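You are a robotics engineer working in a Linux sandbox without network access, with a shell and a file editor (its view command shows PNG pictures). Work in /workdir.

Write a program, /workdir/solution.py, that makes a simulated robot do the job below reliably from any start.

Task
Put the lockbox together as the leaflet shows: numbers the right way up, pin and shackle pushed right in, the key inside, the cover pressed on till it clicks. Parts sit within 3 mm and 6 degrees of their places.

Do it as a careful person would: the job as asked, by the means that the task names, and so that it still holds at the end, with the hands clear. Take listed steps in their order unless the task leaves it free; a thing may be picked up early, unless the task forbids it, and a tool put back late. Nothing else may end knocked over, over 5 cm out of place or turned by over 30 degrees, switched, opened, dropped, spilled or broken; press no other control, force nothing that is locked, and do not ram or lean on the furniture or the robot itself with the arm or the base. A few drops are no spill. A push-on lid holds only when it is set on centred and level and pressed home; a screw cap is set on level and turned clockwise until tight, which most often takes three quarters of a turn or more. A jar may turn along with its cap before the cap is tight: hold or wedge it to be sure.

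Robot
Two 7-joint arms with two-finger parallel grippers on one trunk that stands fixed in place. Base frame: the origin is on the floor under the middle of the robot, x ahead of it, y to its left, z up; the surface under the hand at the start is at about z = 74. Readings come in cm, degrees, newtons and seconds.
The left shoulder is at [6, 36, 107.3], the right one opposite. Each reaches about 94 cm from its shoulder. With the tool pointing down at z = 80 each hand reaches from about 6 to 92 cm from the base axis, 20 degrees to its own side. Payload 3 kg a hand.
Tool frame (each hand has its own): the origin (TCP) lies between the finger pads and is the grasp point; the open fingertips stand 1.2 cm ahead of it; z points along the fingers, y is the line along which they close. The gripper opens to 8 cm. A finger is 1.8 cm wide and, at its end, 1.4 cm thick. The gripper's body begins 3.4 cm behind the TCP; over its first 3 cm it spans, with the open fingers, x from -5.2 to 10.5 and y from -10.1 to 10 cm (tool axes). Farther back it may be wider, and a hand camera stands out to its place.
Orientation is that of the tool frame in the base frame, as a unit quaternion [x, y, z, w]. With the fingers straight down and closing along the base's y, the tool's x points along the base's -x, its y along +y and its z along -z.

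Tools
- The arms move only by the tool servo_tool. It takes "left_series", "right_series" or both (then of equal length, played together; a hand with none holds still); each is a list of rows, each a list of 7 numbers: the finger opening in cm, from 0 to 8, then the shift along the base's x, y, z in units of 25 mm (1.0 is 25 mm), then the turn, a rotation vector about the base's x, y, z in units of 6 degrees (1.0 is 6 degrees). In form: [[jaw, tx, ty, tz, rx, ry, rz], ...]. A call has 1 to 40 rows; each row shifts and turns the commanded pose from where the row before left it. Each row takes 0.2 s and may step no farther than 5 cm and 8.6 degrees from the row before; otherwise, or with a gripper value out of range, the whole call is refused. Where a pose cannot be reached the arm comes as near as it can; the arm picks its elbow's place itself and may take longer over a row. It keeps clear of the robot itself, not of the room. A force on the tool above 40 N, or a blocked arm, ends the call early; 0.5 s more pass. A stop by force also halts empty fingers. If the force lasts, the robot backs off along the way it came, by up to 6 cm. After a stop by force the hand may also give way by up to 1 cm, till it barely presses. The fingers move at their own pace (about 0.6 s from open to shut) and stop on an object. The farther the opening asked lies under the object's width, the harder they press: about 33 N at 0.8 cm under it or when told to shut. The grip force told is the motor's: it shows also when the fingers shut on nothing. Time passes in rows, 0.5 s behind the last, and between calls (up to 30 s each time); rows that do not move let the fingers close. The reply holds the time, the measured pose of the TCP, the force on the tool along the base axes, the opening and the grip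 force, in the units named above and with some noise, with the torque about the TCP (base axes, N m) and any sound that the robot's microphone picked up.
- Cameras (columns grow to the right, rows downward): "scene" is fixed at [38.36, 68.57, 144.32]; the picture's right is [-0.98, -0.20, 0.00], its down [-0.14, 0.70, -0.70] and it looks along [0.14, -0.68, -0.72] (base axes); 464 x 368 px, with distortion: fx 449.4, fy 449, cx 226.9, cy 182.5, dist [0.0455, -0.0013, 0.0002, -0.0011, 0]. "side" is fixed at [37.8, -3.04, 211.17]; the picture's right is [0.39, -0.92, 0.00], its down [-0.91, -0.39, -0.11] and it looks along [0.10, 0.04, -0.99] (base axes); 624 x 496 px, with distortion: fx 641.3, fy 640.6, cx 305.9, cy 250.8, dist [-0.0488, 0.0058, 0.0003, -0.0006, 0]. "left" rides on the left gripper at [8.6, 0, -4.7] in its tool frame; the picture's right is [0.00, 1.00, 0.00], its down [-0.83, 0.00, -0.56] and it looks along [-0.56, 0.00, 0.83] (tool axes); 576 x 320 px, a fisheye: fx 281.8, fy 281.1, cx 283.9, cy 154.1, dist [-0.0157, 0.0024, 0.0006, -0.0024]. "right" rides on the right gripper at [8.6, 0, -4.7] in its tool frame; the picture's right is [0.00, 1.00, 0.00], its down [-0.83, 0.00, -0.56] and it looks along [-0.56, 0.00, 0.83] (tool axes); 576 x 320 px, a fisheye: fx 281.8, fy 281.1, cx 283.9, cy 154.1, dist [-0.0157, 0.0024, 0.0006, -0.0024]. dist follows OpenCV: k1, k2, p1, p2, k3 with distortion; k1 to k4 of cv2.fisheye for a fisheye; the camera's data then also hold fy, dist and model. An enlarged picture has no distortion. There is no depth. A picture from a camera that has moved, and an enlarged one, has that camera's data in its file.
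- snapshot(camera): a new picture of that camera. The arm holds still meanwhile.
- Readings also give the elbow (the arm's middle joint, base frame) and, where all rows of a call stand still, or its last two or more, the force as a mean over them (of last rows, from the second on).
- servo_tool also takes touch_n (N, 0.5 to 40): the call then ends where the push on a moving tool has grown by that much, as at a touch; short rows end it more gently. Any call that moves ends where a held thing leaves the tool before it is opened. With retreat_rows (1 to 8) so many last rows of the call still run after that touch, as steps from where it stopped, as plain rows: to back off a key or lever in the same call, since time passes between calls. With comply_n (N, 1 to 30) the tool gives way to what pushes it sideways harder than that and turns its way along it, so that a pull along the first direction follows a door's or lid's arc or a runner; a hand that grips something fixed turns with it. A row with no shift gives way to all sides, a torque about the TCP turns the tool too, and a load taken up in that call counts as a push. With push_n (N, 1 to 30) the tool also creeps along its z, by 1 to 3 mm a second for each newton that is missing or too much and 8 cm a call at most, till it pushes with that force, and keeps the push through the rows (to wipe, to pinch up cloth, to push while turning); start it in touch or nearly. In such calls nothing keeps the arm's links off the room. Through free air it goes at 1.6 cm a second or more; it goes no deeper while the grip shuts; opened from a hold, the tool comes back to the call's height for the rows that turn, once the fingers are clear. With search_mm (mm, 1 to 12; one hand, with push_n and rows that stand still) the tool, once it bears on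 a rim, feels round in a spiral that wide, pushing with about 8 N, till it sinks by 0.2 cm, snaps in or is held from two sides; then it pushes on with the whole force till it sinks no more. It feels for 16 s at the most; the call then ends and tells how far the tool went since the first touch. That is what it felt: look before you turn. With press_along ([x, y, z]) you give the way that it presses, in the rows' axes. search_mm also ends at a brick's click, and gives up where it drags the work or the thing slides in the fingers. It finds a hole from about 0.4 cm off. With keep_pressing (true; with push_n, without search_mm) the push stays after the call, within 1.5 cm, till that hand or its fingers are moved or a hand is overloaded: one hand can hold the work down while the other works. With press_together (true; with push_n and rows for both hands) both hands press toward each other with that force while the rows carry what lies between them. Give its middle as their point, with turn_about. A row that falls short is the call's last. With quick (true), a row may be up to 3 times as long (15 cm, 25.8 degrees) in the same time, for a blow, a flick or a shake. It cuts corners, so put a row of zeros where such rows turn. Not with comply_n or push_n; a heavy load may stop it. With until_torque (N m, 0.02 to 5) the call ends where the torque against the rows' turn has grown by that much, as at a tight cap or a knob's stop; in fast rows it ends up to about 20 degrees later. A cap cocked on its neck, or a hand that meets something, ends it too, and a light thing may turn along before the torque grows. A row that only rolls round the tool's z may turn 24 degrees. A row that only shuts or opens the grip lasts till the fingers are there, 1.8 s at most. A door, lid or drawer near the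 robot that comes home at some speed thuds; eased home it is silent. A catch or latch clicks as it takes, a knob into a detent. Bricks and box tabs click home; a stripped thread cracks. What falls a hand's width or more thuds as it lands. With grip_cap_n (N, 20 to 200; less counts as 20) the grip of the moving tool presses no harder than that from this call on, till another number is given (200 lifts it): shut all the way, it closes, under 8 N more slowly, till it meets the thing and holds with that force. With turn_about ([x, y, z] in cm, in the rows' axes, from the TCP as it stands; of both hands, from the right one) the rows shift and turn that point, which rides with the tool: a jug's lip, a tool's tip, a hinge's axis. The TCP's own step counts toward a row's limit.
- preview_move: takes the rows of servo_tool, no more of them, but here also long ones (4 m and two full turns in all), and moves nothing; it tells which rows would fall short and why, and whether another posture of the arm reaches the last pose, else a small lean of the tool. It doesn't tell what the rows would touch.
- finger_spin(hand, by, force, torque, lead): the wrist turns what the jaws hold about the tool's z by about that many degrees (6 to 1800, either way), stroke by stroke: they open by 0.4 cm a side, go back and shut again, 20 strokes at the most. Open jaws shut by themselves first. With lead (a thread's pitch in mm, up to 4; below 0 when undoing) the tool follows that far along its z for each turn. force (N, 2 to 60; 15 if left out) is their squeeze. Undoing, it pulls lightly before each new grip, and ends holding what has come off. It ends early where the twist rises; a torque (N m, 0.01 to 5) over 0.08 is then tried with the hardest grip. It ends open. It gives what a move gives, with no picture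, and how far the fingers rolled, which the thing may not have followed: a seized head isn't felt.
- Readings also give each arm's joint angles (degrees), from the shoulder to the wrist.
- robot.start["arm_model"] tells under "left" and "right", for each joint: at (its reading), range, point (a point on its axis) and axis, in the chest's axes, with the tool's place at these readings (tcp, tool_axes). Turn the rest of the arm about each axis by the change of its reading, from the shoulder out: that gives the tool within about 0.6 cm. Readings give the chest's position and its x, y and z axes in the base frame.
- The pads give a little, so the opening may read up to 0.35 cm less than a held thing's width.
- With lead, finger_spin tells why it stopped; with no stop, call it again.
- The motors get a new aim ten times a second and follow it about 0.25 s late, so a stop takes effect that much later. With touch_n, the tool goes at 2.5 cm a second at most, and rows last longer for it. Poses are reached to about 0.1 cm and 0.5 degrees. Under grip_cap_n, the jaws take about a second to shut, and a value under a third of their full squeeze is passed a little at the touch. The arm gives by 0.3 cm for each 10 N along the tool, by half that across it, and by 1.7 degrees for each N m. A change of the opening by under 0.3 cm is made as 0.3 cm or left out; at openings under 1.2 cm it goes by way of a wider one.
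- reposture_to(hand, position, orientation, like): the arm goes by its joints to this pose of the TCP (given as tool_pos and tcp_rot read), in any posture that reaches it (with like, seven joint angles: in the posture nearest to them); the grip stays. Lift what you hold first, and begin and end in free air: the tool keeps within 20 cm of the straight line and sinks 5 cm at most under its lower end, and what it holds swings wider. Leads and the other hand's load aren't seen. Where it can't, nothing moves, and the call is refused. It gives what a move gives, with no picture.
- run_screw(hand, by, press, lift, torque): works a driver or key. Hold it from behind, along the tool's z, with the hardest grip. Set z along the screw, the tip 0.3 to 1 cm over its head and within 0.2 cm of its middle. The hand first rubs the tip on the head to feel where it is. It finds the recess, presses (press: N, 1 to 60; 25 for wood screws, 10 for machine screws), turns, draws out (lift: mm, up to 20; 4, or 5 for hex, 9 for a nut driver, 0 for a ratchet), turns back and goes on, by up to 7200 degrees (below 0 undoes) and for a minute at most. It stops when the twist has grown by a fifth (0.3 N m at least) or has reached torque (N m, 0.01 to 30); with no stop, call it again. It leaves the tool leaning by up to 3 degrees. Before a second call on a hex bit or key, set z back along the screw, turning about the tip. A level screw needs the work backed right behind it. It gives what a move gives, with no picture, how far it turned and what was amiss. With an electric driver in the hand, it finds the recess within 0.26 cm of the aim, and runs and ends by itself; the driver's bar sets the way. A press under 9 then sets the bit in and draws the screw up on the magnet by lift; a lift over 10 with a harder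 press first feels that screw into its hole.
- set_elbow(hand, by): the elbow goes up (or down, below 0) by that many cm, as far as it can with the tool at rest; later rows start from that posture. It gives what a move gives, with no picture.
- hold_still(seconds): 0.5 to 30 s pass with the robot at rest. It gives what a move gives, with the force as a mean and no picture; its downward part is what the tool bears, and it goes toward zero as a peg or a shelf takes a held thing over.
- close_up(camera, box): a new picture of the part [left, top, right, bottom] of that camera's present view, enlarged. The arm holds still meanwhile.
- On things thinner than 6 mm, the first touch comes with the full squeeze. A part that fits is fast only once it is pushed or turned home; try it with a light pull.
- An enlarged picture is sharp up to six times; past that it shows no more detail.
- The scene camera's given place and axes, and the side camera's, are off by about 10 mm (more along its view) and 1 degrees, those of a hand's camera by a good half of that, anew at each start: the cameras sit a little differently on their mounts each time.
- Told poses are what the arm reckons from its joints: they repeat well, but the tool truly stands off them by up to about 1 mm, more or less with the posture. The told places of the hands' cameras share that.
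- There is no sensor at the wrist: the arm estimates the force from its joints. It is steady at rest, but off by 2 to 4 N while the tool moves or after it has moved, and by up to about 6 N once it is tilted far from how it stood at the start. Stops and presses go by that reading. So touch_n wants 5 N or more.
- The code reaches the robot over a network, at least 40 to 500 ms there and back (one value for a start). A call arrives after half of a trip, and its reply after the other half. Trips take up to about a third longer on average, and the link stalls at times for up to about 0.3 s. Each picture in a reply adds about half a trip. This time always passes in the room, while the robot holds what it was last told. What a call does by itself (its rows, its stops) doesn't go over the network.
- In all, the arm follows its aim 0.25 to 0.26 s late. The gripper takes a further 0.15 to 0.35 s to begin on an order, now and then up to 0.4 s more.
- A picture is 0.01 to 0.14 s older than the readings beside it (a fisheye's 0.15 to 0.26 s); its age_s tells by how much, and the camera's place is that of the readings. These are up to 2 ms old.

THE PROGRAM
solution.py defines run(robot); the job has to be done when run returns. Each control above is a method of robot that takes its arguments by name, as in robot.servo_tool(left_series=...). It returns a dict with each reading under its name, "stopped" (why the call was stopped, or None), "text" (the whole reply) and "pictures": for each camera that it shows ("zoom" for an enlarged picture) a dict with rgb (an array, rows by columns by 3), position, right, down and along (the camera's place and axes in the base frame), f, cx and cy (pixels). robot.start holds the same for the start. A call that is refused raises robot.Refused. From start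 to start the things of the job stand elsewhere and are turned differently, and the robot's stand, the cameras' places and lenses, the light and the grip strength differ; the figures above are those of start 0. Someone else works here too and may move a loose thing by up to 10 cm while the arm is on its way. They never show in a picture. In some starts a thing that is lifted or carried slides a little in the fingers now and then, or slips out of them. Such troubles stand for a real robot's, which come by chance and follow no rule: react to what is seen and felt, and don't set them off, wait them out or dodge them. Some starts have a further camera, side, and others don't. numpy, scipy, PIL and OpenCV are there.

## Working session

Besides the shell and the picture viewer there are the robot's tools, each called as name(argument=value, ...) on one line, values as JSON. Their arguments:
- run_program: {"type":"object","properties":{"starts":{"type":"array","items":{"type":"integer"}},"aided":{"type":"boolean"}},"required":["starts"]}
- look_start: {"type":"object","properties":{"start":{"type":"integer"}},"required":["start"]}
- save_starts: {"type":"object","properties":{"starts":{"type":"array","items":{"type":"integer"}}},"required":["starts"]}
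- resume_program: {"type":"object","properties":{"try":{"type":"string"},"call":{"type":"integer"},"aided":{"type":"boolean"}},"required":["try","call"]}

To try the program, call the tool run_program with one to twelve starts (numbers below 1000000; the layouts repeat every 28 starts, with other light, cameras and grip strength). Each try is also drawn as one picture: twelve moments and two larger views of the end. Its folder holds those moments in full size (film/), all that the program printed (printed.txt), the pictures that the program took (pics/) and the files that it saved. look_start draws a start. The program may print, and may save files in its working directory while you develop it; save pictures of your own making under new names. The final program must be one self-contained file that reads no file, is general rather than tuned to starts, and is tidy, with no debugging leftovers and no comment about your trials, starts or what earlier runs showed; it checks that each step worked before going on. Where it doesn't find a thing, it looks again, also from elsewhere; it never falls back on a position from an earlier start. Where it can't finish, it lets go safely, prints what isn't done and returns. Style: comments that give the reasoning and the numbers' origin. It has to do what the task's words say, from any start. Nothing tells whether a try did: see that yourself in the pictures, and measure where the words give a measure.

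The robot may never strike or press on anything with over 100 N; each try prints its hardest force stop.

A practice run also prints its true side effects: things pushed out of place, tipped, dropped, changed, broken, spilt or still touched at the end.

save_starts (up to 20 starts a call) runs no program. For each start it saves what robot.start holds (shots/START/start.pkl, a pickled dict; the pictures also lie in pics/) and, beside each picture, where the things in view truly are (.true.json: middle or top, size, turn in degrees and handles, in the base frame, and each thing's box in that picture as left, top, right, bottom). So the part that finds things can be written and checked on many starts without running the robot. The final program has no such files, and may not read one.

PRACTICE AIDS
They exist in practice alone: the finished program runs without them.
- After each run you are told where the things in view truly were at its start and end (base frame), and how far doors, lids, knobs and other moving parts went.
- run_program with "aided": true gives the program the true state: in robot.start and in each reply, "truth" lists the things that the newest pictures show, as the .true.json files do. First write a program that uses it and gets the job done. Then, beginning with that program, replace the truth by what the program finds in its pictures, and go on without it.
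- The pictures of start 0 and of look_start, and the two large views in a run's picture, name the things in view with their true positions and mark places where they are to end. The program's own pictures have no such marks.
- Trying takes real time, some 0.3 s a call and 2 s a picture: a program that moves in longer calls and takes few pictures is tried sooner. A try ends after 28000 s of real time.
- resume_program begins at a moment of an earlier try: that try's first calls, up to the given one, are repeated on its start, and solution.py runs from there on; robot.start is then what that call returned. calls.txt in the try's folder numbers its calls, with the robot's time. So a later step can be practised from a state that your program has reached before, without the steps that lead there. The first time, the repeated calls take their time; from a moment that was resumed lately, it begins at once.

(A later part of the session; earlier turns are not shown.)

```bash
cd /workdir; cat src/80_job.py | head -300
```

```text
# ---------------------------------------------------------------------------
# The job
# ---------------------------------------------------------------------------

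TABLE = 74.0  # about; it is felt before anything is measured
TOUCH = 6.0  # N; the force reading alone wanders by up to 4 N
MOST_MOVES = 60  # the job takes about twelve


class Job:
    def __init__(self, robot):
        self.robot, self.arms = robot, [Arm(robot, "left"), Arm(robot, "right")]
        self.table, self.felt = TABLE, False
        self.scene, self.surveys = None, 0
        self.done = []  # steps that were seen to have worked
        self.doubted = []  # rests and poses for which a close look didn't find what an overview had shown
        self.mishaps = []  # arms and their poses at which something went wrong
        self.handled = set()  # parts that have been lifted, and so may have fallen
        self.searches = Counter()  # how often a step's part has been missed
        self.move, self.G = None, None  # what is in a hand, and how
        self.glare = None  # by how many degrees a held pin seems to slope more than it does
        self.origin = None  # where that can be put back; None while it sticks in the case's wall
        self.parting = []  # a further overview, of where a hand last lost or gave up a part

    def todo(self):
        return [step for step in STEPS if step not in self.done]

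    def planner(self):
        return Planner(self.arms, self.scene, self.todo(), self.mishaps)

    # --- getting about

    def travel(self, arm, goal):
        for other in self.arms:
            if other is not arm or (arm.twist() > 45 and not self.move):
                self.park(other)
        self.cross(arm, goal)

    def park(self, arm):
        if gap(arm.T, arm.standby)[0] > 1:
            try:
                self.cross(arm, arm.standby)
            except NoWay:
                # By its joints the arm swings wide, so it first gets as far from everything as it can.
                arm.move(raised(arm.T, max(0, arm.standby[2, 3] - arm.T[2, 3])))
                arm.move(shift(45 - arm.T[0, 3], 0, 0) @ arm.T)
                arm.unwind()
        if arm.twist() > 25:
            arm.unwind()

    def cross(self, arm, goal):
        """Up, across and down, as low as everything on the way allows."""
        points, carried = np.r_[HAND_POINTS, finger_points(arm.jaw)], []
        if self.move and self.move.arm is arm:
            carried = self.scene.along_with(self.move.thing)
            self.scene.put(self.move.thing, arm.T @ inverse(self.G))
            points = np.r_[points, *(carry(inverse(arm.T) @ t.T, body_points(t.part, 1.0)) for t in carried)]
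        heights = self.scene.heights(carried, 1.0) if self.scene else np.full(MAP_SHAPE, self.table)
        for bends in self.routes(arm, goal, carried):
            # The lowest level clears the case, wherever someone may have pushed it.
            for level in (4.5, 6, 9, 16, 29):
                way = [raised(T, max(0, self.table + level - carry(T, points)[:, 2].min()))
                       for T in (arm.T, *bends, goal)]
                if all(clears(carry(T, points), heights) for a, b in zip(way, way[1:]) for T in arm.path(a, b, 2.0)):
                    if arm.reaches(*way, goal):
                        return arm.go(*way, goal, step=2.0 if carried else 4.0)
                    break
        self.mishaps.append((arm, goal))
        raise NoWay(f"the {arm.name} hand finds no way")

    def routes(self, arm, goal, carried):
        """Lists of poses to go by. A load keeps over bare table where it can: it does no harm there if it falls."""
        if carried:
            poses = [arm.T, *arm.path(arm.T, goal, 1.0)]
            start, end = ((T @ inverse(self.G))[:3, 3] for T in (arm.T, goal))

            def bends(spots):
                gone = np.cumsum(np.linalg.norm(np.diff([start, *spots, end], axis=0)[:, :2], axis=1))
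                turned = [poses[round((len(poses) - 1) * length / gone[-1])] for length in gone[:-1]]
                return [shift(*(spot - (T @ inverse(self.G))[:3, 3])[:2], 0) @ T for spot, T in zip(spots, turned)]

            detours = map(bends, self.scene.detours(carried, start, end))
            yield from itertools.islice((way for way in detours if all(map(arm.comfortable, way))), 0, 12, 3)
        yield []
        # In the middle of its reach an arm has room to turn, away from the leaflet and from the trunk.
        for x in (50, 42):
            yield [shift(x - T[0, 3], 0, 0) @ T for T in (arm.T, goal)]
            yield [shift(x - T[0, 3], 20 * arm.side - T[1, 3], 0) @ T for T in (arm.T, goal)]

    def lower(self, arm, goal, slack, step=0.3, force=TOUCH):
        """Comes down to a pose, feeling its way, and tells whether it got to within slack of it."""
        arm.move(goal, step=step, touch_n=force)
        if self.move and arm.width < self.move.grip.width - 0.3:
            raise Trouble(f"the {self.move.thing.part.name} has slipped")
        return arm.T[2, 3] - goal[2, 3] < slack

    # --- surveying

    def prepare(self):
        for arm in self.arms:
            # The pads need a plain background, and another place gives them another one.
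            for place in (arm.standby, shift(8, -12 * arm.side, -4) @ arm.standby):
                if not arm.calibrated:
                    self.travel(arm, place)
                    arm.calibrate()

    def overview(self, arm, x, y, pitch):
        """A wide picture with the camera 38 cm above the table."""
        arm.jaw = 8.0
        T = hand_pose((x, y, 0), 0, pitch)
        self.travel(arm, raised(T, self.table + 38 - (T @ arm.mount)[2, 3]))
        return arm.look_in((124, 0, 444, 300))

    def survey(self):
        """Maps the table, each time from somewhat other places."""
        left, right = self.arms
        aside = (0, 5, -5)[self.surveys % 3]
        self.surveys += 1
        near, ahead = self.overview(left, 36, aside, 30), self.overview(left, 38, 5, -20)
        places = [(left, 58, 0, 15), (left, 70, 17, 8), (left, 58, 28, 15), (left, 36, 28, 30),
                  (right, 36, -28, 30), (right, 58, -28, 15), (right, 70, -17, 8), *self.parting]
        views = [near]
        for arm, x, y, pitch in places:
            with contextlib.suppress(NoWay):
                views.append(self.overview(arm, x, y + aside, pitch))

        def scene():
            leaflet = find_leaflet(ahead, self.table)
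            return Scene(views, leaflet.T if leaflet.score > 0.4 else None,
                         find_near_edge(near, self.table), self.table)

        before, self.scene = self.scene and self.scene.case, scene()
        if not self.felt:
            self.feel_table(right)
            self.scene = scene()
        todo = self.todo()
        if before and todo == STEPS[-1:] and not any(T is before.T for _, T in self.doubted):
            # The cover may have fallen onto the case and hide it. Whether it is still there shows from close by.
            self.scene.add(before)
        else:
            self.scene.find([CASE_STANDING], 1, self.doubted)
        case = self.scene.case
        if not case:
            return
        for step in self.done:
            self.scene.add(Thing(step.part, None, step.at(case.T)))
        tried = [step for step in todo if step.part is todo[0].part and step.part in self.handled]
        if tried or (todo and self.done):
            self.review(right, tried)
        for part, rests in RESTS.items():
            steps = [step for step in self.todo() if step.part is part]
            # The longer a part is missed, the fainter a likeness is worth a closer look.
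            least = LEAST_SCORE * 0.8 ** sum(self.searches[step] for step in steps)
            self.scene.find(rests, len(steps) - len(self.scene.of(part)), self.doubted, least)
            for thing in self.scene.of(part) if part in self.handled - {COVER} else ():
                if thing.rest.lift is not None and self.scene.wood[footprint(*thing.box(), 1.2)].any():
                    self.inspect(self.arms[int(thing.T[1, 3] < 0)], thing)

    def feel_table(self, arm):
        room = self.scene.room(self.scene.heights())
        spots = level_grid(range(36, 60), range(-30, 5), self.table).reshape(-1, 3)
        T = hand_pose(spots[room[cells(spots)].argmax()] + TIP * Z, 0)
        arm.jaw = 2.0
        self.travel(arm, raised(T, 2.5))
        # Bare fingertips and the table hardly give, so they meet at only 1 mm a second.
        if arm.move(raised(T, -2.5), step=0.02, touch_n=TOUCH):
            self.table = arm.T[2, 3] - TIP
        self.felt = True
        arm.go(raised(arm.T, HOVER))

    def around(self, target, first):
        """Brings a hand's camera over a place, then to two of its sides; it yields the arm each time."""
        heights, sides = self.scene.heights(margin=1.0), []
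        for pitch in (28, 8, 8):
            for arm, yaw in itertools.product(sorted(self.arms, key=lambda arm: arm is not first), (0, 90, -90, 180)):
                T = arm.aimed(target[:3, 3], 21, yaw_of(target) + yaw, pitch)
                if (yaw, pitch) not in sides and has_room(arm, T, 8.0, heights):
                    sides.append((yaw, pitch))
                    arm.jaw = 8.0
                    with contextlib.suppress(NoWay):
                        self.travel(arm, T)
                        yield arm
                        break

    def inspect(self, first, thing):
        """Tells whether a thing that may have fallen by a block lies on the table, or on the block, or leans on it."""
        scene, rest = self.scene, thing.table_rest
        place, reach = pose(thing.T[:3, 3]), np.array([1, 1, 0]) * max(thing.part.high) + (2.5, 2.5, 1.5)
        views = [arm.look(corners(place, -reach, reach)) for arm in self.around(place, first)]
        if len(views) > 1:
            found = measure_fallen(thing.part, scene.on_table(thing.T, rest), views, [scene.case.box()])
            self.believe(thing, found)
            level = scene.on_table(found.T, rest)
            propped = found.T[2, 3] > level[2, 3] + 0.3 or gap(found.T, level)[1] > 8
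            thing.T, thing.rest = (found.T, ON_WOOD[thing.part]) if propped else (level, rest)

    def believe(self, thing, found):
        if found.score < thing.part.seen:
            self.doubted.append((thing.rest, thing.T))
            raise Trouble(f"the {thing.part.name} isn't where it was seen")

    def review(self, first, steps):
        """Sees whether the parts of these steps are in their places, and notes those that got only part way.
        The earlier ones may have been disturbed, so they are looked at too, unless the cover may hide them."""
        case, scene, covered = self.scene.case, self.scene, STEPS[-1] in steps
        steps = steps if covered else steps + self.done
        views, places, screens = {step: [] for step in steps}, {}, []
        for arm in self.around(case.T @ pose(Y), first):
            screens, correction = screens + arm.fingers(), np.eye(4)
            if not covered:
                # Each view is tied to the case, which takes out the errors of arm and camera.
                seen = measure(CASE, case.T, arm.look(corners(*case.box(), 1.0)), 0.6, 4, arm.fingers())
                self.believe(case, seen)
                correction = case.T @ inverse(seen.T)
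            for step in list(views):
                ends = [step.at(case.T, offset) for offset in ((0, 0, 0), step.way) if offset is not None]
                margin = 2.5 if step.part is COVER else 0.8
                view = arm.look(np.concatenate([corners(T, step.part.low, step.part.high, margin) for T in ends]))
                view.camera = correction @ view.camera
                views[step].append(view)
                places[step], home = find_in_case(step, case.T, views[step], screens)
                if home and (step.part is not COVER or any(arm.clicked for arm in self.arms)):
                    del views[step]
            if not views:
                break
        self.done = [step for step in STEPS if step not in views and step in (*self.done, *steps)]
        scene.things = [thing for thing in scene.things if thing.rest]
        for step in self.done:
            scene.add(Thing(step.part, None, step.at(case.T)))
        for step in views:
            if places.get(step) is not None:
                scene.add(Thing(step.part, ON_CASE[step.part], places[step]))

    # --- measuring

    def locate(self, arm, thing, radius, screens=()):
        """Measures a thing from where the hand is. Someone may have moved it since it was last seen."""
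        view, screens = arm.look(corners(*thing.box(), radius + 0.4)), [*arm.fingers(), *screens]
        if thing.part is COVER:
            found = measure_cover(thing.T, [view], screens)
        else:
            loose = thing.rest.lift is None
            found = measure(thing.part, thing.T if loose else self.scene.on_table(thing.T, thing.rest), view,
                            radius, radius * (16 if thing.part is WHEEL else 7),
                            screens + [self.scene.case.box()] * (thing.part is not CASE), LOOSE if loose else FLAT)
        if thing.part is CASE and found.score < 0.75 and found.score < case_reversed(found.T, view, screens):
            found = Fit(found.T, 0.0)
        self.believe(thing, found)
        if not thing.read:
            thing.read = True
            found = found if digits_upright(view, found.T) > 0 else Fit(found.T @ turn(Z, 180), found.score)
        self.scene.put(thing, found.T)

    def locate_case(self, arm):
        part = self.move.thing.part
        held = arm.T @ inverse(self.G), part.low, (*part.high[:2], 0.35) if part is COVER else part.high
        self.locate(arm, self.scene.case, 0.75, [held])
        return self.scene.case.T

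    def check_hold(self, arm):
        """Measures how the part sits in the fingers; it may have slid between the pads."""
        part, grip = self.move.thing.part, self.move.grip
        if abs(arm.width - grip.width) > 0.3:
            raise Trouble(f"the {part.name} has slipped")
        view = arm.look(corners(arm.T @ inverse(self.G), part.low, part.high, 1.0))
        found = measure_held(part, arm.T @ turn(Y, self.glare or 0) @ inverse(self.G), view, arm.fingers())
        if found.score < part.seen:
            raise Trouble(f"the {part.name} isn't in the fingers as it was taken")
        if part is PIN and self.glare is None:
            # Only the rod's thickness in the picture tells its slope, and glare adds to that. It takes
            # a knock to turn the pin in the fingers, so at first it slopes as it did when it was taken.
            self.glare = rotation_vector(inverse(arm.T) @ found.T @ grip.G)[1]
        self.G = inverse(found.T) @ arm.T @ turn(Y, self.glare or 0)
        distance, angle = gap(self.G, grip.G)
        ends = corners(np.eye(4), part.low, part.high)
        sunk = abs((carry(inverse(self.G), ends) - carry(inverse(grip.G), ends))[:, 2]).max()
        # The fingertips reach only 0.3 cm beyond the middle of the shackle's rod,
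        # and pass only 0.3 cm from the wheel in the next cradle.
        if (distance > 0.9 or angle > 9 or (part is SHACKLE and sunk > 0.3)
                or (part is WHEEL and (abs(self.G[0, 3]) > 0.24 or angle > 4))):
            raise Trouble(f"the {part.name} has slid far in the fingers")
        # One camera judges the height of a thin part less well than the table did that it was taken from.
        if part in (PIN, SHACKLE) and sunk < 0.22:
            self.G = grip.G @ inverse(as_pose(as_six(inverse(self.G) @ grip.G) * (1, 1, 0, 0, 0, 1)))

    # --- taking and setting down

    def approach(self, move):
        hover = raised(move.thing.T @ move.grip.G, HOVER)
        move.arm.jaw = move.grip.opening
        distance, angle = gap(move.arm.T, hover)
        if distance > 1.5 or angle > 10 or abs(move.arm.width - move.arm.jaw) > 0.2 or not move.thing.read:
            self.travel(move.arm, hover)
            self.locate(move.arm, move.thing, 1.05)

    def take(self, move):
        arm, thing, grip = move.arm, move.thing, move.grip
        planned = thing.T @ grip.G
```

```bash
cd /workdir; cat src/80_job.py | tail -n +301
```

```text
        self.approach(move)
        if not arm.reaches(raised(thing.T @ grip.G, 3.2), thing.T @ grip.G):
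            self.mishaps.append((arm, planned))
            raise NoWay(f"the {thing.part.name} is out of the {arm.name} hand's reach")
        # A last look with the fingertips just above the part, where the camera errs least.
        arm.go(raised(thing.T @ grip.G, 3.2), step=2.0)
        self.locate(arm, thing, 0.3)
        goal = thing.T @ grip.G
        arm.go(raised(goal, 3.1), step=0.5)
        if not self.lower(arm, goal, 0.25, 0.4):
            self.mishaps.append((arm, goal))
            raise Trouble(f"the fingers were stopped on their way to the {thing.part.name}")
        arm.set_jaw(grip.width - 1 if grip.width > 1.5 else 0)  # 0.8 cm under its width gives the full squeeze
        if abs(arm.width - grip.width) > 0.3:
            self.mishaps.append((arm, goal))
            arm.set_jaw(grip.opening)
            raise Trouble(f"the fingers didn't close on the {thing.part.name} as they should")
        # The pads centre the part, but its height in them is what the hand had reached.
        self.G = inverse(thing.T) @ raised(goal, arm.T[2, 3] - goal[2, 3])
        self.move, self.origin, self.glare = move._replace(grip=replace(grip, G=self.G)), thing.T, None
        self.handled.add(thing.part)
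        if thing.rest in (ON_CASE[PIN], ON_CASE[SHACKLE]):
            self.unstick(arm, next(step for step in STEPS if step.part is thing.part))
        if self.move:
            arm.go(raised(arm.T, 2.5), step=0.7)

    def unstick(self, arm, step):
        """Levels a part that hangs in its hole. Near home it is pushed on and let go, or else pulled clear."""
        C, out = self.scene.case.T, unit(step.way)
        depth = carry(inverse(C), self.origin[:3, 3]) @ out - step.home[:3, 3] @ out
        self.origin = None
        arm.go(step.at(C, depth * out) @ self.G, step=0.3)
        if self.move.place is None and depth < 1.5 and self.slide_home(arm, step):
            return self.let_go(self.move.grip.opening)
        start = step.at(self.scene.case.T, step.way + out)
        arm.go(start @ self.G, step=0.4)
        self.origin = self.scene.on_table(start, ON_TABLE[step.part])

    def set_down(self, place):
        arm, thing = self.move.arm, self.move.thing
        self.travel(arm, raised(place @ self.G, 5))
        if not self.lower(arm, raised(place @ self.G, -0.3 if thing.part is COVER else -0.05), 0.8):
            self.mishaps.append((arm, place @ self.G))
            raise Trouble(f"something is in the way of the {thing.part.name}")
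        self.scene.put(thing, place)
        self.let_go(self.move.grip.opening)

    def relocate(self, move):
        thing = move.thing
        self.take(move)
        self.set_down(move.place)
        thing.rest, thing.read = thing.table_rest, move.grip not in STANDING_UP
        self.scene.put(thing, self.scene.on_table(thing.T, thing.rest))

    def drag(self, move):
        """The pads hold a part better than the table does, so it goes along under them."""
        arm, start = move.arm, move.thing.T @ move.grip.G
        arm.jaw = 0.0
        self.travel(arm, raised(start, 4))
        if not self.lower(arm, raised(start, -0.8), 1.3):
            self.mishaps.append((arm, start))
            raise Trouble(f"the fingers were stopped on their way to the {move.thing.part.name}")
        self.handled.add(move.thing.part)
        arm.move(pose((move.place - move.thing.T)[:3, 3]) @ arm.T, step=0.3, push_n=TOUCH)
        arm.go(raised(arm.T, 4), step=0.6)
        self.survey()

    def let_go(self, opening):
        arm, self.move = self.move.arm, None
        arm.set_jaw(opening)
        arm.go(raised(arm.T, 3.2), step=0.6)

    # --- the steps

    def install(self, step, move):
        arm, thing = move.arm, move.thing
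        self.take(move)
        offsets = [np.zeros(3), *(sign * feeler for feeler in step.feelers for sign in (1, -1))]
        while self.move:
            # Each push that misses takes the case along a little.
            if not offsets or not self.scene.bears(self.scene.case.T, step):
                raise Trouble(f"the {step.name} doesn't go in")
            # Part and case are measured from one pose, so that the camera's errors mostly cancel.
            self.travel(arm, step.station(self.scene.case.T, self.G) @ self.G)
            self.check_hold(arm)
            (self.put_in if step.way is None else self.push_in)(arm, step, self.locate_case(arm) @ pose(offsets.pop(0)))
        thing.rest, thing.T = None, step.at(self.scene.case.T)
        expected = [*self.done, step]
        self.review(arm, [step])
        for each in expected:
            if each not in self.done:
                raise Trouble(f"the {each.name} isn't in its place")

    def put_in(self, arm, step, C):
        home, over = step.at(C) @ self.G, step.at(C, step.over) @ self.G
        arm.go(over, step=1.5)
        if step.part is WHEEL:
            placed, opening = self.seat(arm, raised(home, 0.05)), 3.3  # the compartment leaves no room to open wider
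        elif step.part is KEY:
            # The fingers don't fit into the pocket, so the key falls its last 1.4 cm.
            placed, opening = self.lower(arm, raised(home, 1.45), 0.3), 3.2
        else:
            placed, opening = self.press_on(arm, home), 3.0
        if placed:
            self.let_go(opening)
        else:
            arm.go(over, step=0.6)

    def seat(self, arm, home):
        """On a wheel's last centimetre its cradle centres it, which may take more than a touch."""
        self.lower(arm, home, 0.3)
        height = arm.T[2, 3] - home[2, 3]
        return height < 0.3 or (height < 1.1 and self.lower(arm, home, 0.3, 0.15, 2 * TOUCH))

    def push_in(self, arm, step, C):
        start = step.at(C, step.way) @ self.G
        arm.go(raised(start, 3), step=1.5)
        if self.lower(arm, start, 0.3, 0.5):
            arm.go(start, step=0.3)
            origin, self.origin = self.origin, None
            if self.slide_home(arm, step):
                return self.let_go(self.move.grip.opening)
            out = C[:3, :3] @ unit(step.way)
            arm.go(pose(out * ((start - arm.T)[:3, 3] @ out + 0.3)) @ arm.T, step=0.4)
            self.origin = origin

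    def slide_home(self, arm, step):
        """Pushes in strokes. The case slides at about 5 N, too little to feel, so it is watched instead:
        it has to stay put until the part is home, and then go along with it."""
        case = self.scene.case
        out = case.T[:3, :3] @ unit(step.way)

        def depth(along=out):
            return (arm.T @ inverse(self.G) - step.at(case.T))[:3, 3] @ along

        # The camera sees nothing ahead of itself, so the first stroke takes it at least 1.2 cm over the wall.
        before_wall = (carry(inverse(case.T) @ arm.T, arm.mount[:3, 3]) - CASE.high) @ unit(step.way)
        for count, stroke in enumerate((max(1.7, before_wall + 1.2), 2.2, 2.2, 3, 3)):
            last = depth() < stroke
            before, stroke = depth(), depth() + 0.4 if last else stroke
            # Once its tip is in, a part that is held too high would lift the case and carry it along.
            sink = 0.7 * max(depth(Z), 0) if count else 0
            arm.move(pose(-out * stroke - sink * Z) @ arm.T, step=0.2, touch_n=15)
            view = arm.look(corners(*case.box(), 1.0))
            slid = measure_slide(case.T, view, -out, np.arange(-0.3, stroke + 0.3, 0.05), arm.fingers())
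            if slid.score < 0.28:  # bare table gives up to 0.24: the tip has met the wall and pushed it out of sight
                self.scene.put(case, pose(out * (depth() - before + 0.5)) @ case.T)
                return False
            self.scene.put(case, slid.T)
            if last or depth() > before - stroke + 0.5:
                return depth() < 0.35
        return False

    def press_on(self, arm, home):
        """Chamfers under the cover centre it from 1.5 cm above home on, which takes more than a touch. Its catches
        then snap at 18 to 30 N; the robot stops by itself at 40. After each stop the hand eases off."""
        for each in self.arms:
            each.clicked = False
        arm.go(raised(home, 1.8), step=0.5)
        for force in (15, 25, 31, 35):
            arm.move(raised(home, -1.2), step=0.1, touch_n=force)
            if arm.clicked or arm.T[2, 3] - home[2, 3] > 0.75:
                break
        if arm.clicked:
            arm.move(raised(arm.T, 0.1), step=0.1)
        return arm.clicked

    # --- all of it

    def advance(self):
        """Makes one move toward the next step, and tells whether it is worth going on."""
        step = self.todo()[0]
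        if self.scene.case and self.leans_on_case(step.part) and self.move_aside(self.scene.case):
            self.survey()
            return True
        if not self.scene.case or not self.scene.of(step.part):
            return self.look_for(step)
        move = self.planner().next_move()
        if not move:
            print(f"there is no way to get at the {step.name}; looking again")
            self.doubted += [(thing.rest, thing.T) for thing in self.scene.of(step.part)]
            return self.look_for(step)
        if move.grip.width and not move.thing.read:
            self.approach(move)
        elif move.place is None:
            self.install(step, move)
        elif move.grip.width:
            self.relocate(move)
        else:
            self.drag(move)
        return True

    def look_for(self, step):
        """Looks again, from elsewhere and with the things moved aside that a part may lean on or lie under."""
        hiders = [None, *((CASE, COVER) if step.part in self.handled else (COVER, CASE)), None, COVER, None]
        if self.searches[step] == len(hiders):
            print(f"the {step.name if self.scene.case else 'case'} is nowhere that a hand could take it")
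            return False
        for thing in self.scene.of(hiders[self.searches[step]]) if self.scene.case else ():
            self.move_aside(thing)
        self.searches[step] += 1
        self.survey()
        return True

    def leans_on_case(self, part):
        """A fallen part that was seen by the case, but doesn't fit there from close by, is likely to lean on it."""
        near = footprint(*self.scene.case.box(), 2.5)
        return part in self.handled and any(rest.part is part and near[cells(T[:3, 3])] for rest, T in self.doubted)

    def move_aside(self, thing):
        move, near = self.planner().aside(thing), footprint(*thing.box(), 2.5)
        if move:
            self.relocate(move)
            self.doubted = [(rest, T) for rest, T in self.doubted if not near[cells(T[:3, 3])]]
        return move is not None

    def holding(self):
        arm = self.move.arm
        return arm.width > arm.jaw + 0.2 and not arm.lost()

    def withdraw(self):
        """Puts back what is still held, or else down where it is, and lifts the hands clear."""
        if self.move and self.origin is not None and self.holding():
            with contextlib.suppress(Trouble):
                self.set_down(self.origin)
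        if self.move:
            arm, grip, aloft = self.move.arm, self.move.grip, self.origin is not None and self.holding()
            self.move, self.parting = None, [(arm, np.clip(arm.T[0, 3], 36, 70), arm.T[1, 3], 25)]
            if aloft and abs(arm.force[2]) < TOUCH:
                arm.move(raised(arm.T, self.table - arm.T[2, 3]), step=0.3, touch_n=TOUCH)
            arm.set_jaw(min(grip.opening, grip.width + 0.35))
        for arm in self.arms:
            if arm.T[2, 3] < self.table + 10:
                arm.move(raised(arm.T, self.table + 10 - arm.T[2, 3]), step=0.8)

    def work(self):
        surveyed = False
        for _ in range(MOST_MOVES):
            try:
                if not surveyed:
                    self.withdraw()
                    self.prepare()
                    self.survey()
                    surveyed = True
                if not (self.todo() and self.advance()):
                    break
            except (Trouble, self.robot.Refused) as trouble:
                print(f"{trouble}; looking again")
                surveyed = False
        for finish in (self.withdraw, *(functools.partial(self.park, arm) for arm in self.arms)):
            with contextlib.suppress(Trouble, self.robot.Refused):
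                finish()


def run(robot):
    job = Job(robot)
    job.work()
    print("not done: " + ", ".join(step.name for step in job.todo()) if job.todo() else "the lockbox is together")
```

```bash
cd /workdir; cat src/50_find.py
```

```text
# ---------------------------------------------------------------------------
# Finding and measuring the parts
# ---------------------------------------------------------------------------

# How far a pixel differs from the table in a channel, in logarithms. Each limit lies about midway
# between the material and its nearest rival: shadow, the table, wood, and wood again.
TINTS = {"dark": ("slate", -0.42), "wood": ("steel", 0.22), "brass": ("brass", -0.48), "red": ("red", -0.5)}


@dataclass(frozen=True, eq=False)
class Rest:
    """A way for a part to lie, and how to look for it."""
    part: Part
    lift: np.ndarray  # its pose over the spot of the table under its origin; None if that may be any
    tint: str
    anchor: tuple  # this point of the part lies...
    near: float  # ...within so many cm of the tint (if negative: so far inside it)
    step: float  # between the places that are tried
    turn: float  # between the yaws that are tried; no edge is then missed by much over half a step
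    propped: bool = False  # on a piece of wood
    guise: Part = None  # what is seen of the part from afar, if not its outline


CASE_STANDING = Rest(CASE, shift(0, 0, 3.82), "dark", (0, 0, 0), -2.0, 0.5, 5)
COVER_LYING = Rest(COVER, shift(0, 0, 1.5), "dark", (0, 0, 0.35), -1.4, 0.6, 6, guise=DARK_COVER)
COVER_ON_BLOCK = replace(COVER_LYING, lift=shift(0, 0, 2.0), propped=True)
WHEEL_STANDING = Rest(WHEEL, shift(0, 0, 1.55), "dark", (0, 0, 0), 1.0, 0.25, 12)
WHEEL_FLAT = Rest(WHEEL, shift(0, 0, 0.6) @ turn(Y, -90), "dark", (0.6, 0, 0), -0.9, 0.2, 360)
PIN_LYING = Rest(PIN, shift(0, 0, 0.43) @ turn(Y, -3.3), "brass", (3.8, 0, 0), 0.3, 0.25, 3)
PIN_IN_GROOVE = replace(PIN_LYING, lift=shift(0, 0, 1.5), propped=True)
SHACKLE_LYING = Rest(SHACKLE, shift(0, 0, 0.39), "gleam", (LEG, -1, 0), 0.1, 0.25, 4, guise=GLEAM)
SHACKLE_DULL = Rest(SHACKLE, SHACKLE_LYING.lift, "shade", (LEG, -1, 0), 0.3, 0.35, 5, guise=SHADE)
SHACKLE_ON_BLOCK = Rest(SHACKLE, shift(0, 0, 2.2), "wood", (0, -1, -0.4), -1.0, 0.3, 5, propped=True,
                        guise=replace(STEEL, edges=leg_edges))
SHACKLE_ON_EDGE = Rest(SHACKLE, shift(0, 0, 1.5), "wood", (0, 3.75, 0), -0.1, 0.3, 8, propped=True,
                       guise=replace(STEEL, edges=bow_edges))
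KEY_LYING = Rest(KEY, shift(0, 0, 0.5), "red", (-1.56, 0, 0.4), -0.5, 0.2, 8)

# In the order of search: what is found first is not mistaken for something else later.
RESTS = {COVER: [COVER_ON_BLOCK], KEY: [KEY_LYING], PIN: [PIN_LYING, PIN_IN_GROOVE],
         SHACKLE: [SHACKLE_LYING, SHACKLE_DULL, SHACKLE_ON_BLOCK, SHACKLE_ON_EDGE],
         WHEEL: [WHEEL_STANDING, WHEEL_FLAT]}
ON_TABLE = {rest.part: rest for rest in
            (CASE_STANDING, WHEEL_STANDING, PIN_LYING, SHACKLE_LYING, KEY_LYING, COVER_LYING)}
ON_CASE = {part: replace(rest, lift=None) for part, rest in ON_TABLE.items()}
ON_WOOD = {part: replace(rest, propped=True) for part, rest in ON_CASE.items()}

FLAT = (1, 1, 0.03, 0.05, 0.05, 8)  # spreads for a part that may only slide and turn on a level face
LOOSE = (1, 1, 0.15, 1.5, 1.5, 8)  # and for one whose height and slope come from other pictures


def level_grid(xs, ys, z):
    return np.stack(np.broadcast_arrays(np.asarray(xs, float)[:, None], np.asarray(ys, float)[None], z), -1)


def silhouette(view, T, low, high, margin=0.0):
    """The pixels that a posed box covers."""
    mask = np.zeros(view.rgb.shape[:2], np.uint8)
    pixels = np.clip(view.project(corners(T, low, high, margin)), -5000, 5000)
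    return cv2.fillConvexPoly(mask, cv2.convexHull(pixels.astype(np.int32)), 1) > 0


def mounted(model, T):
    """A model as it is seen from a frame in which it has the pose T."""
    return lambda eye: placed(T, model(carry(inverse(T), eye)))


def sweep(part, view, T, yaws, offsets, blur, screens, pivot=(0, 0, 0)):
    """Poses and merits of the part, turned from T about an upright axis through its pivot, and slid."""
    poses, merit = [], []
    for yaw in yaws:
        turned = pose(carry(T, pivot)) @ turn(Z, yaw) @ pose(-carry(T, pivot)) @ T
        moves = np.tile(np.eye(4), (len(offsets), 1, 1))
        moves[:, :3, 3] = offsets @ turned[:3, :3]
        poses.append(turned @ moves)
        merit.append(merits(part.edges, turned, [view], moves, part.channel, blur, screens))
    return np.concatenate(poses), np.concatenate(merit)


def refine(part, T, view, spread, screens=(), frame=None, reach=0.25):
    """Fits a part that is known to about reach. The spreads hold in the given frame, by default its own."""
    frame = T if frame is None else frame
    model = mounted(part.edges, inverse(frame) @ T)
    found = fit(model, frame, [view], spread, part.channel, reach, screens)
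    found = fit(model, found.T, [view], spread, part.channel, 0.08, screens, prior=frame)
    return Fit(found.T @ inverse(frame) @ T, found.score)


def contrast(part, T, view, screens):
    """How strong the part's edges are in the picture, up to 1."""
    return merits(part.edges, T, [view], np.eye(4)[None], part.channel, 0.08, screens)[0]


def measure(part, T, view, radius, angle, screens=(), spread=FLAT):
    """A part that has slid up to radius cm and turned up to angle degrees from T."""
    # The case is large enough for its size in the picture to tell its height better than the table does.
    spread, fits = (1, 1, 0.2, *FLAT[3:]) if part is CASE else spread, []
    # The shackle's gleam is plainer than its outline, but in low sunlight it lies off the rod's middle.
    passes = [(SHINING, 0.15, 0.12), (SHACKLE, 0.1, 0.04)] if part is SHACKLE else [(part, 0.15, 0.12)]
    for guise, step, blur in passes:
        steps = np.arange(-radius, radius + 0.01, step)
        yaw_step = math.degrees(1.67 * step / np.linalg.norm(part.high[:2]))
        yaws = np.linspace(-angle, angle, 2 * math.ceil(angle / yaw_step) + 1)
        poses, merit = sweep(guise, view, T, yaws, level_grid(steps, steps, 0.0).reshape(-1, 3), blur, screens)
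        best = poses[merit.argmax()]
        fits.append(refine(part, best, view, spread, screens, pose(best[:3, 3]), 0.1 if part is SHACKLE else 0.25))
    return best_fit(fits)


def case_reversed(T, view, screens):
    """The case's best score the other way round. The wrong way round it still fits half of its edges."""
    return max(measure(CASE, T @ shift(0, y, 0) @ turn(Z, 180), view, 0.75, 3, screens).score
               for y in (-2.6, -1.3, 0, 1.3, 2.6))


def spot(part, T, views, moves, blur, screens):
    """The best of the poses T @ move. The shackle's gleam is thin, and bears less blur than an outline."""
    guises, blur = ((GLEAM, SHADE, STEEL), 0.6 * blur) if part is SHACKLE else ((part,), blur)
    merit = sum(merits(guise.edges, T, views, moves, guise.channel, blur, screens) for guise in guises)
    return Fit(T @ moves[merit.argmax()], merit.max())


def measure_tilted(part, T, views, screens=()):
    """A part that may lean on something, by up to about 30 degrees, and is known to within 1 cm."""
    step = min(10.0, math.degrees(0.4 / np.linalg.norm(part.high[:2])))  # its ends then move by about the blur
    roll, yaw, across = part not in (PIN, WHEEL), 28 if part is WHEEL else 2 * step, 0.6 if part is COVER else 0.9
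    coarse = grid((across, 0.3), (across, 0.3), (0.9, 0.3), (28 * roll, step), (26, 1.4 * step), (yaw, step))
    fine = grid((0.3, 0.15), (0.45, 0.15), (0.3, 0.15), (step * roll, step / 2), (step, step / 2), (step, step / 2))
    for moves, blur in ((coarse, 0.3), (fine, 0.12)):
        T = spot(part, T, views, moves, blur, screens).T
    spread = (1, 1, 1, 9 if roll else 0.01, 9, 9)
    if part is SHACKLE:
        T = fit(SHINING.edges, T, views, spread, part.channel, 0.25, screens).T
    return fit(part.edges, T, views, spread, part.channel, 0.25, screens)


def measure_cover(T, views, screens):
    """The wrong way round, 0.8 of its edges still fit, and 0.55 fit the open case: the letters have to show too."""
    T, score = measure_tilted(COVER, T, views, screens)
    return Fit(T, score * (0.5 + 0.5 * max(contrast(LETTERS, T, view, screens) for view in views)))


def measure_fallen(part, T, views, screens):
    """A part that seemed to lie on the table at T, but may be on a block, and 2.5 cm off for that.
    Of the shackle only the bow may have been seen, which doesn't tell where its legs point."""
    pivot, rough = pose(carry(T, (0, 1.5 * (part is SHACKLE), 0))), []
    moves = grid((2.4, 0.3), (2.4, 0.3), (0.3, 0.3), 0, 0, (12, 6))
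    for height, yaw in itertools.product((0.3, 1.2, 2.1), range(0, 360, 30) if part is SHACKLE else (0,)):
        own = turn(Z, yaw) @ inverse(pivot) @ T
        rough.append(spot(part, raised(pivot @ own, height), views, inverse(own) @ moves @ own, 0.35, screens))
    rough.sort(key=lambda found: -found.score)
    return best_fit(measure_tilted(part, start, views, screens) for start in (T, *(found.T for found in rough[:4])))


def measure_held(part, T, view, screens):
    """Between the pads a part can slide along the tool's x and z and turn about its y; the shackle's
    legs can also slide each by itself, while a wheel hardly turns. Of two like fits the smaller slide is believed."""
    held, roll = inverse(view.tool) @ T, part is SHACKLE

    def doubt(moves):
        return 0.1 * np.linalg.norm((moves - np.eye(4)) * (2, 2, 2, 1), axis=(-2, -1))

    moves = grid((0.8, 0.08), 0, (1, 0.1), (6 * roll, 2), (3 if part is WHEEL else 12, 1), 0)
    merit = merits(mounted(part.edges, held), view.tool, [view], moves, part.channel, 0.07, screens) - doubt(moves)
    fits = [refine(part, frame @ held, view, (0.2, 0.1, 0.2, 0.5 + 2 * roll, 2, 1.5), screens, frame)
            for frame in (view.tool, view.tool @ moves[merit.argmax()])]
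    return max(fits, key=lambda found: found.score - doubt(inverse(view.tool) @ found.T @ inverse(held)))


def measure_slide(T, view, way, distances, screens):
    """The case when it has gone one of these distances along a way, scored by the strength of its edges in view.
    That may be only the top of one wall, and in sunlight this is brighter than the shade beside it."""
    edges = functools.partial(case_edges, against=either_way)
    moves = np.array([pose(distance * way @ T[:3, :3]) for distance in distances])
    T, merit = search(edges, T, [view], moves, CASE.channel, 0.08, screens)
    return Fit(T, merit / max(view.holds(trace(edges, T, view, screens).pixels).mean(), 0.03))


class Overview:
    """A view from well above the table, with its pixels sorted by material."""

    def __init__(self, view, table):
        self.view, self.table = view, table
        self.hand = [(view.tool, *box) for box in finger_boxes(8.0)]
        self.usable = ~np.any([silhouette(view, *finger, 0.35) for finger in self.hand], 0)
        self.untaken = self.usable.copy()  # the pixels that no thing has been found in yet
        # Most of the work area is bare table, so the median there is the table's colour.
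        pixels = view.project(level_grid(range(36, 80), range(-40, 40), table))
        u, v = pixels[view.holds(pixels)].astype(int).T
        self.tints = {}
        for tint, (channel, limit) in TINTS.items():
            image = view.channel(channel)
            self.tints[tint] = (image - np.median(image[v, u])) / limit > 1
        self.tints["dark"] &= ~self.tints["wood"]
        # Lines that are brighter, or darker, than both their sides.
        for tint, kind, cm, limit in (("gleam", cv2.MORPH_TOPHAT, 0.8, 0.15), ("shade", cv2.MORPH_BLACKHAT, 1.8, 0.1)):
            width = 2 * round(cm / 2 * view.f / (view.eye[2] - table)) + 1
            lines = cv2.morphologyEx(view.channel("grey"), kind, np.ones((width, width))) > limit
            if tint == "shade":
                lines &= ~self.tints["wood"] & ~self.tints["dark"]
            labels, _ = ndimage.label(lines)
            self.tints[tint] = lines & (np.bincount(labels.ravel())[labels] > 0.4 * width ** 2)

    def at(self, mask, points):
        """A mask's values at points in the room; False outside the usable picture."""
        pixels = self.view.project(points)
        inside = self.view.holds(pixels)
        u, v = np.moveaxis(np.where(inside[..., None], np.rint(pixels), 0).astype(int), -1, 0)
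        return inside & (mask & self.usable)[v, u]

    def spots(self, rest):
        """Groups of places where a rest's anchor may be."""
        level = self.table + carry(rest.lift, rest.anchor)[2]
        near = rest.near * self.view.f / (self.view.eye[2] - level)
        tint = self.tints[rest.tint] & self.untaken
        mask = (ndimage.distance_transform_edt(~tint) <= abs(near)) & tint.any()
        if near < 0:
            # Windows, letters and the shackle's legs leave holes in a tint, and it may go on behind the fingers.
            tint = cv2.morphologyEx(np.uint8(tint), cv2.MORPH_CLOSE, np.ones((2 * int(-0.6 * near) + 1,) * 2))
            mask &= ndimage.distance_transform_edt(ndimage.binary_fill_holes(tint) | ~self.usable) > -near
        labels, count = ndimage.label(mask)
        for label in range(1, count + 1):
            places = self.view.on_level(np.argwhere(labels == label)[:, ::-1], level)
            places = places[unit(self.view.eye - places)[:, 2] > 0.7]  # seen within 45 degrees of the vertical
            places = np.unique(np.rint(places[:, :2] / rest.step), axis=0) * rest.step
            if len(places):
                yield np.c_[places, np.full(len(places), level)]

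    def candidates(self, rest):
        """Fits of a part, scored by how strong and how complete its edges are."""
        part = rest.guise or rest.part
        for places in self.spots(rest):
            middle = places.mean(0)
            poses, merit = sweep(part, self.view, pose(middle - carry(rest.lift, rest.anchor)) @ rest.lift,
                                 np.arange(0, 180 if rest is WHEEL_STANDING else 360, rest.turn), places - middle,
                                 0.7 * rest.step, self.hand, rest.anchor)
            # Wheels may stand close together, in one group, and the case's compartments look alike.
            for _ in range(3 if part in (WHEEL, CASE) else 1):
                if merit.max() > 0.2:
                    T = poses[merit.argmax()]
                    # Blurred, the case looks much the same either way round.
                    for yaw in (0, 180) if part is CASE else (0,):
                        found = refine(part, T @ turn(Z, yaw), self.view, FLAT, self.hand, pose(T[:3, 3]))
                        yield Fit(found.T, contrast(part, found.T, self.view, self.hand) * (0.5 + 0.5 * found.score))
                    merit[np.linalg.norm(poses[:, :3, 3] - T[:3, 3], axis=1) < 1.5] = -1


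def find_leaflet(view, table):
    """It faces the robot from the far side of the work area."""
    T = shift(82, 0, table) @ turn(Z, -90)
    rough = search(LEAFLET.edges, T, [view], grid((32, 1), (22, 1), 0, 0, 0, (24, 4)), blur=0.8)
    return search(LEAFLET.edges, rough.T, [view], grid((1.2, 0.3), (1.2, 0.3), 0, 0, 0, (4, 1)), blur=0.3)


def find_near_edge(view, table):
    """The table's edge on the robot's side, as a pose whose x points onto the table."""
    T = shift(28, view.eye[1], table)
    moves = grid((16, 0.25), 0, 0, 0, 0, (10, 1))
    merit = merits(lambda eye: line((0, -22, 0), (0, 22, 0), -X, 0.5), T, [view], moves, blur=0.3)
    # The robot's own base has straight edges too, but they lie nearer.
    clear = merit > 0.5 * merit.max()
    farthest = clear & (moves[:, 0, 3] > moves[clear, 0, 3].max() - 2)
    return T @ moves[np.where(farthest, merit, -1).argmax()]


# The digits 0 to 9 as one stroke each, in hundredths of a cm to the right and down from their middles.
DIGITS = (((-11, -27), (11, -27), (11, 27), (-11, 27), (-11, -27)),
          ((-7, -20), (3, -27), (3, 28)),
          ((-11, -16), (-11, -27), (11, -27), (11, -10), (-11, 17), (-11, 27), (11, 27)),
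          ((-11, -16), (-11, -27), (11, -27), (11, -2), (0, -2), (11, -2), (11, 27), (-11, 27), (-11, 15)),
          ((6, 27), (6, -27), (-12, 13), (12, 13)),
          ((11, -27), (-9, -27), (-11, -4), (11, -7), (11, 27), (-11, 27), (-11, 16)),
          ((-11, -5), (11, -5), (11, 27), (-11, 27), (-11, -27), (11, -27), (11, -19)),
          ((-11, -27), (11, -27), (-4, 27)),
          ((11, -2), (11, -27), (-11, -27), (-11, -2), (11, -2), (11, 27), (-11, 27), (-11, -2)),
          ((11, 5), (-11, 5), (-11, -27), (11, -27), (11, 27), (-11, 27), (-11, 19)))


def digit_strip():
    """The ink on a wheel's band (10 cm round), with a row for each degree."""
    canvas = np.zeros((1000, 58), np.uint8)
    strokes = [np.int32(stroke) + (29, 50 + 100 * digit) for digit, stroke in enumerate(DIGITS)]
    cv2.polylines(canvas, strokes, False, 255, 10)
    return cv2.GaussianBlur(cv2.resize(np.float32(canvas), (21, 360), interpolation=cv2.INTER_AREA), (0, 0), 1.0)


def digits_upright(view, W):
    """Above 0 if the digits of the wheel at W stand upright toward its y; the size tells how clearly."""
    eye = carry(inverse(W), view.eye)
    angle = math.atan2(-eye[1], eye[2]) + np.radians(np.arange(-66, 67))[:, None]
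    x = np.radians(np.arange(-13, 14)) * 1.595
    band = np.stack(np.broadcast_arrays(x, -1.595 * np.sin(angle), 1.595 * np.cos(angle)), -1)
    grey = np.nan_to_num(view.sample(view.channel("grey"), view.project(carry(W, band))))
    # Each row is compared with its own white, as the band darkens round the wheel.
    ink = np.float32(1 - np.exp(grey - grey.max(1, keepdims=True)))
    strip = np.tile(digit_strip(), (2, 1))
    misfits = [1 - max(cv2.matchTemplate(strip, seen[:, k:k + 21].copy(), cv2.TM_CCOEFF_NORMED).max()
                       for k in range(7)) for seen in (ink, ink[::-1, ::-1])]
    return math.log(misfits[1] / misfits[0])
```

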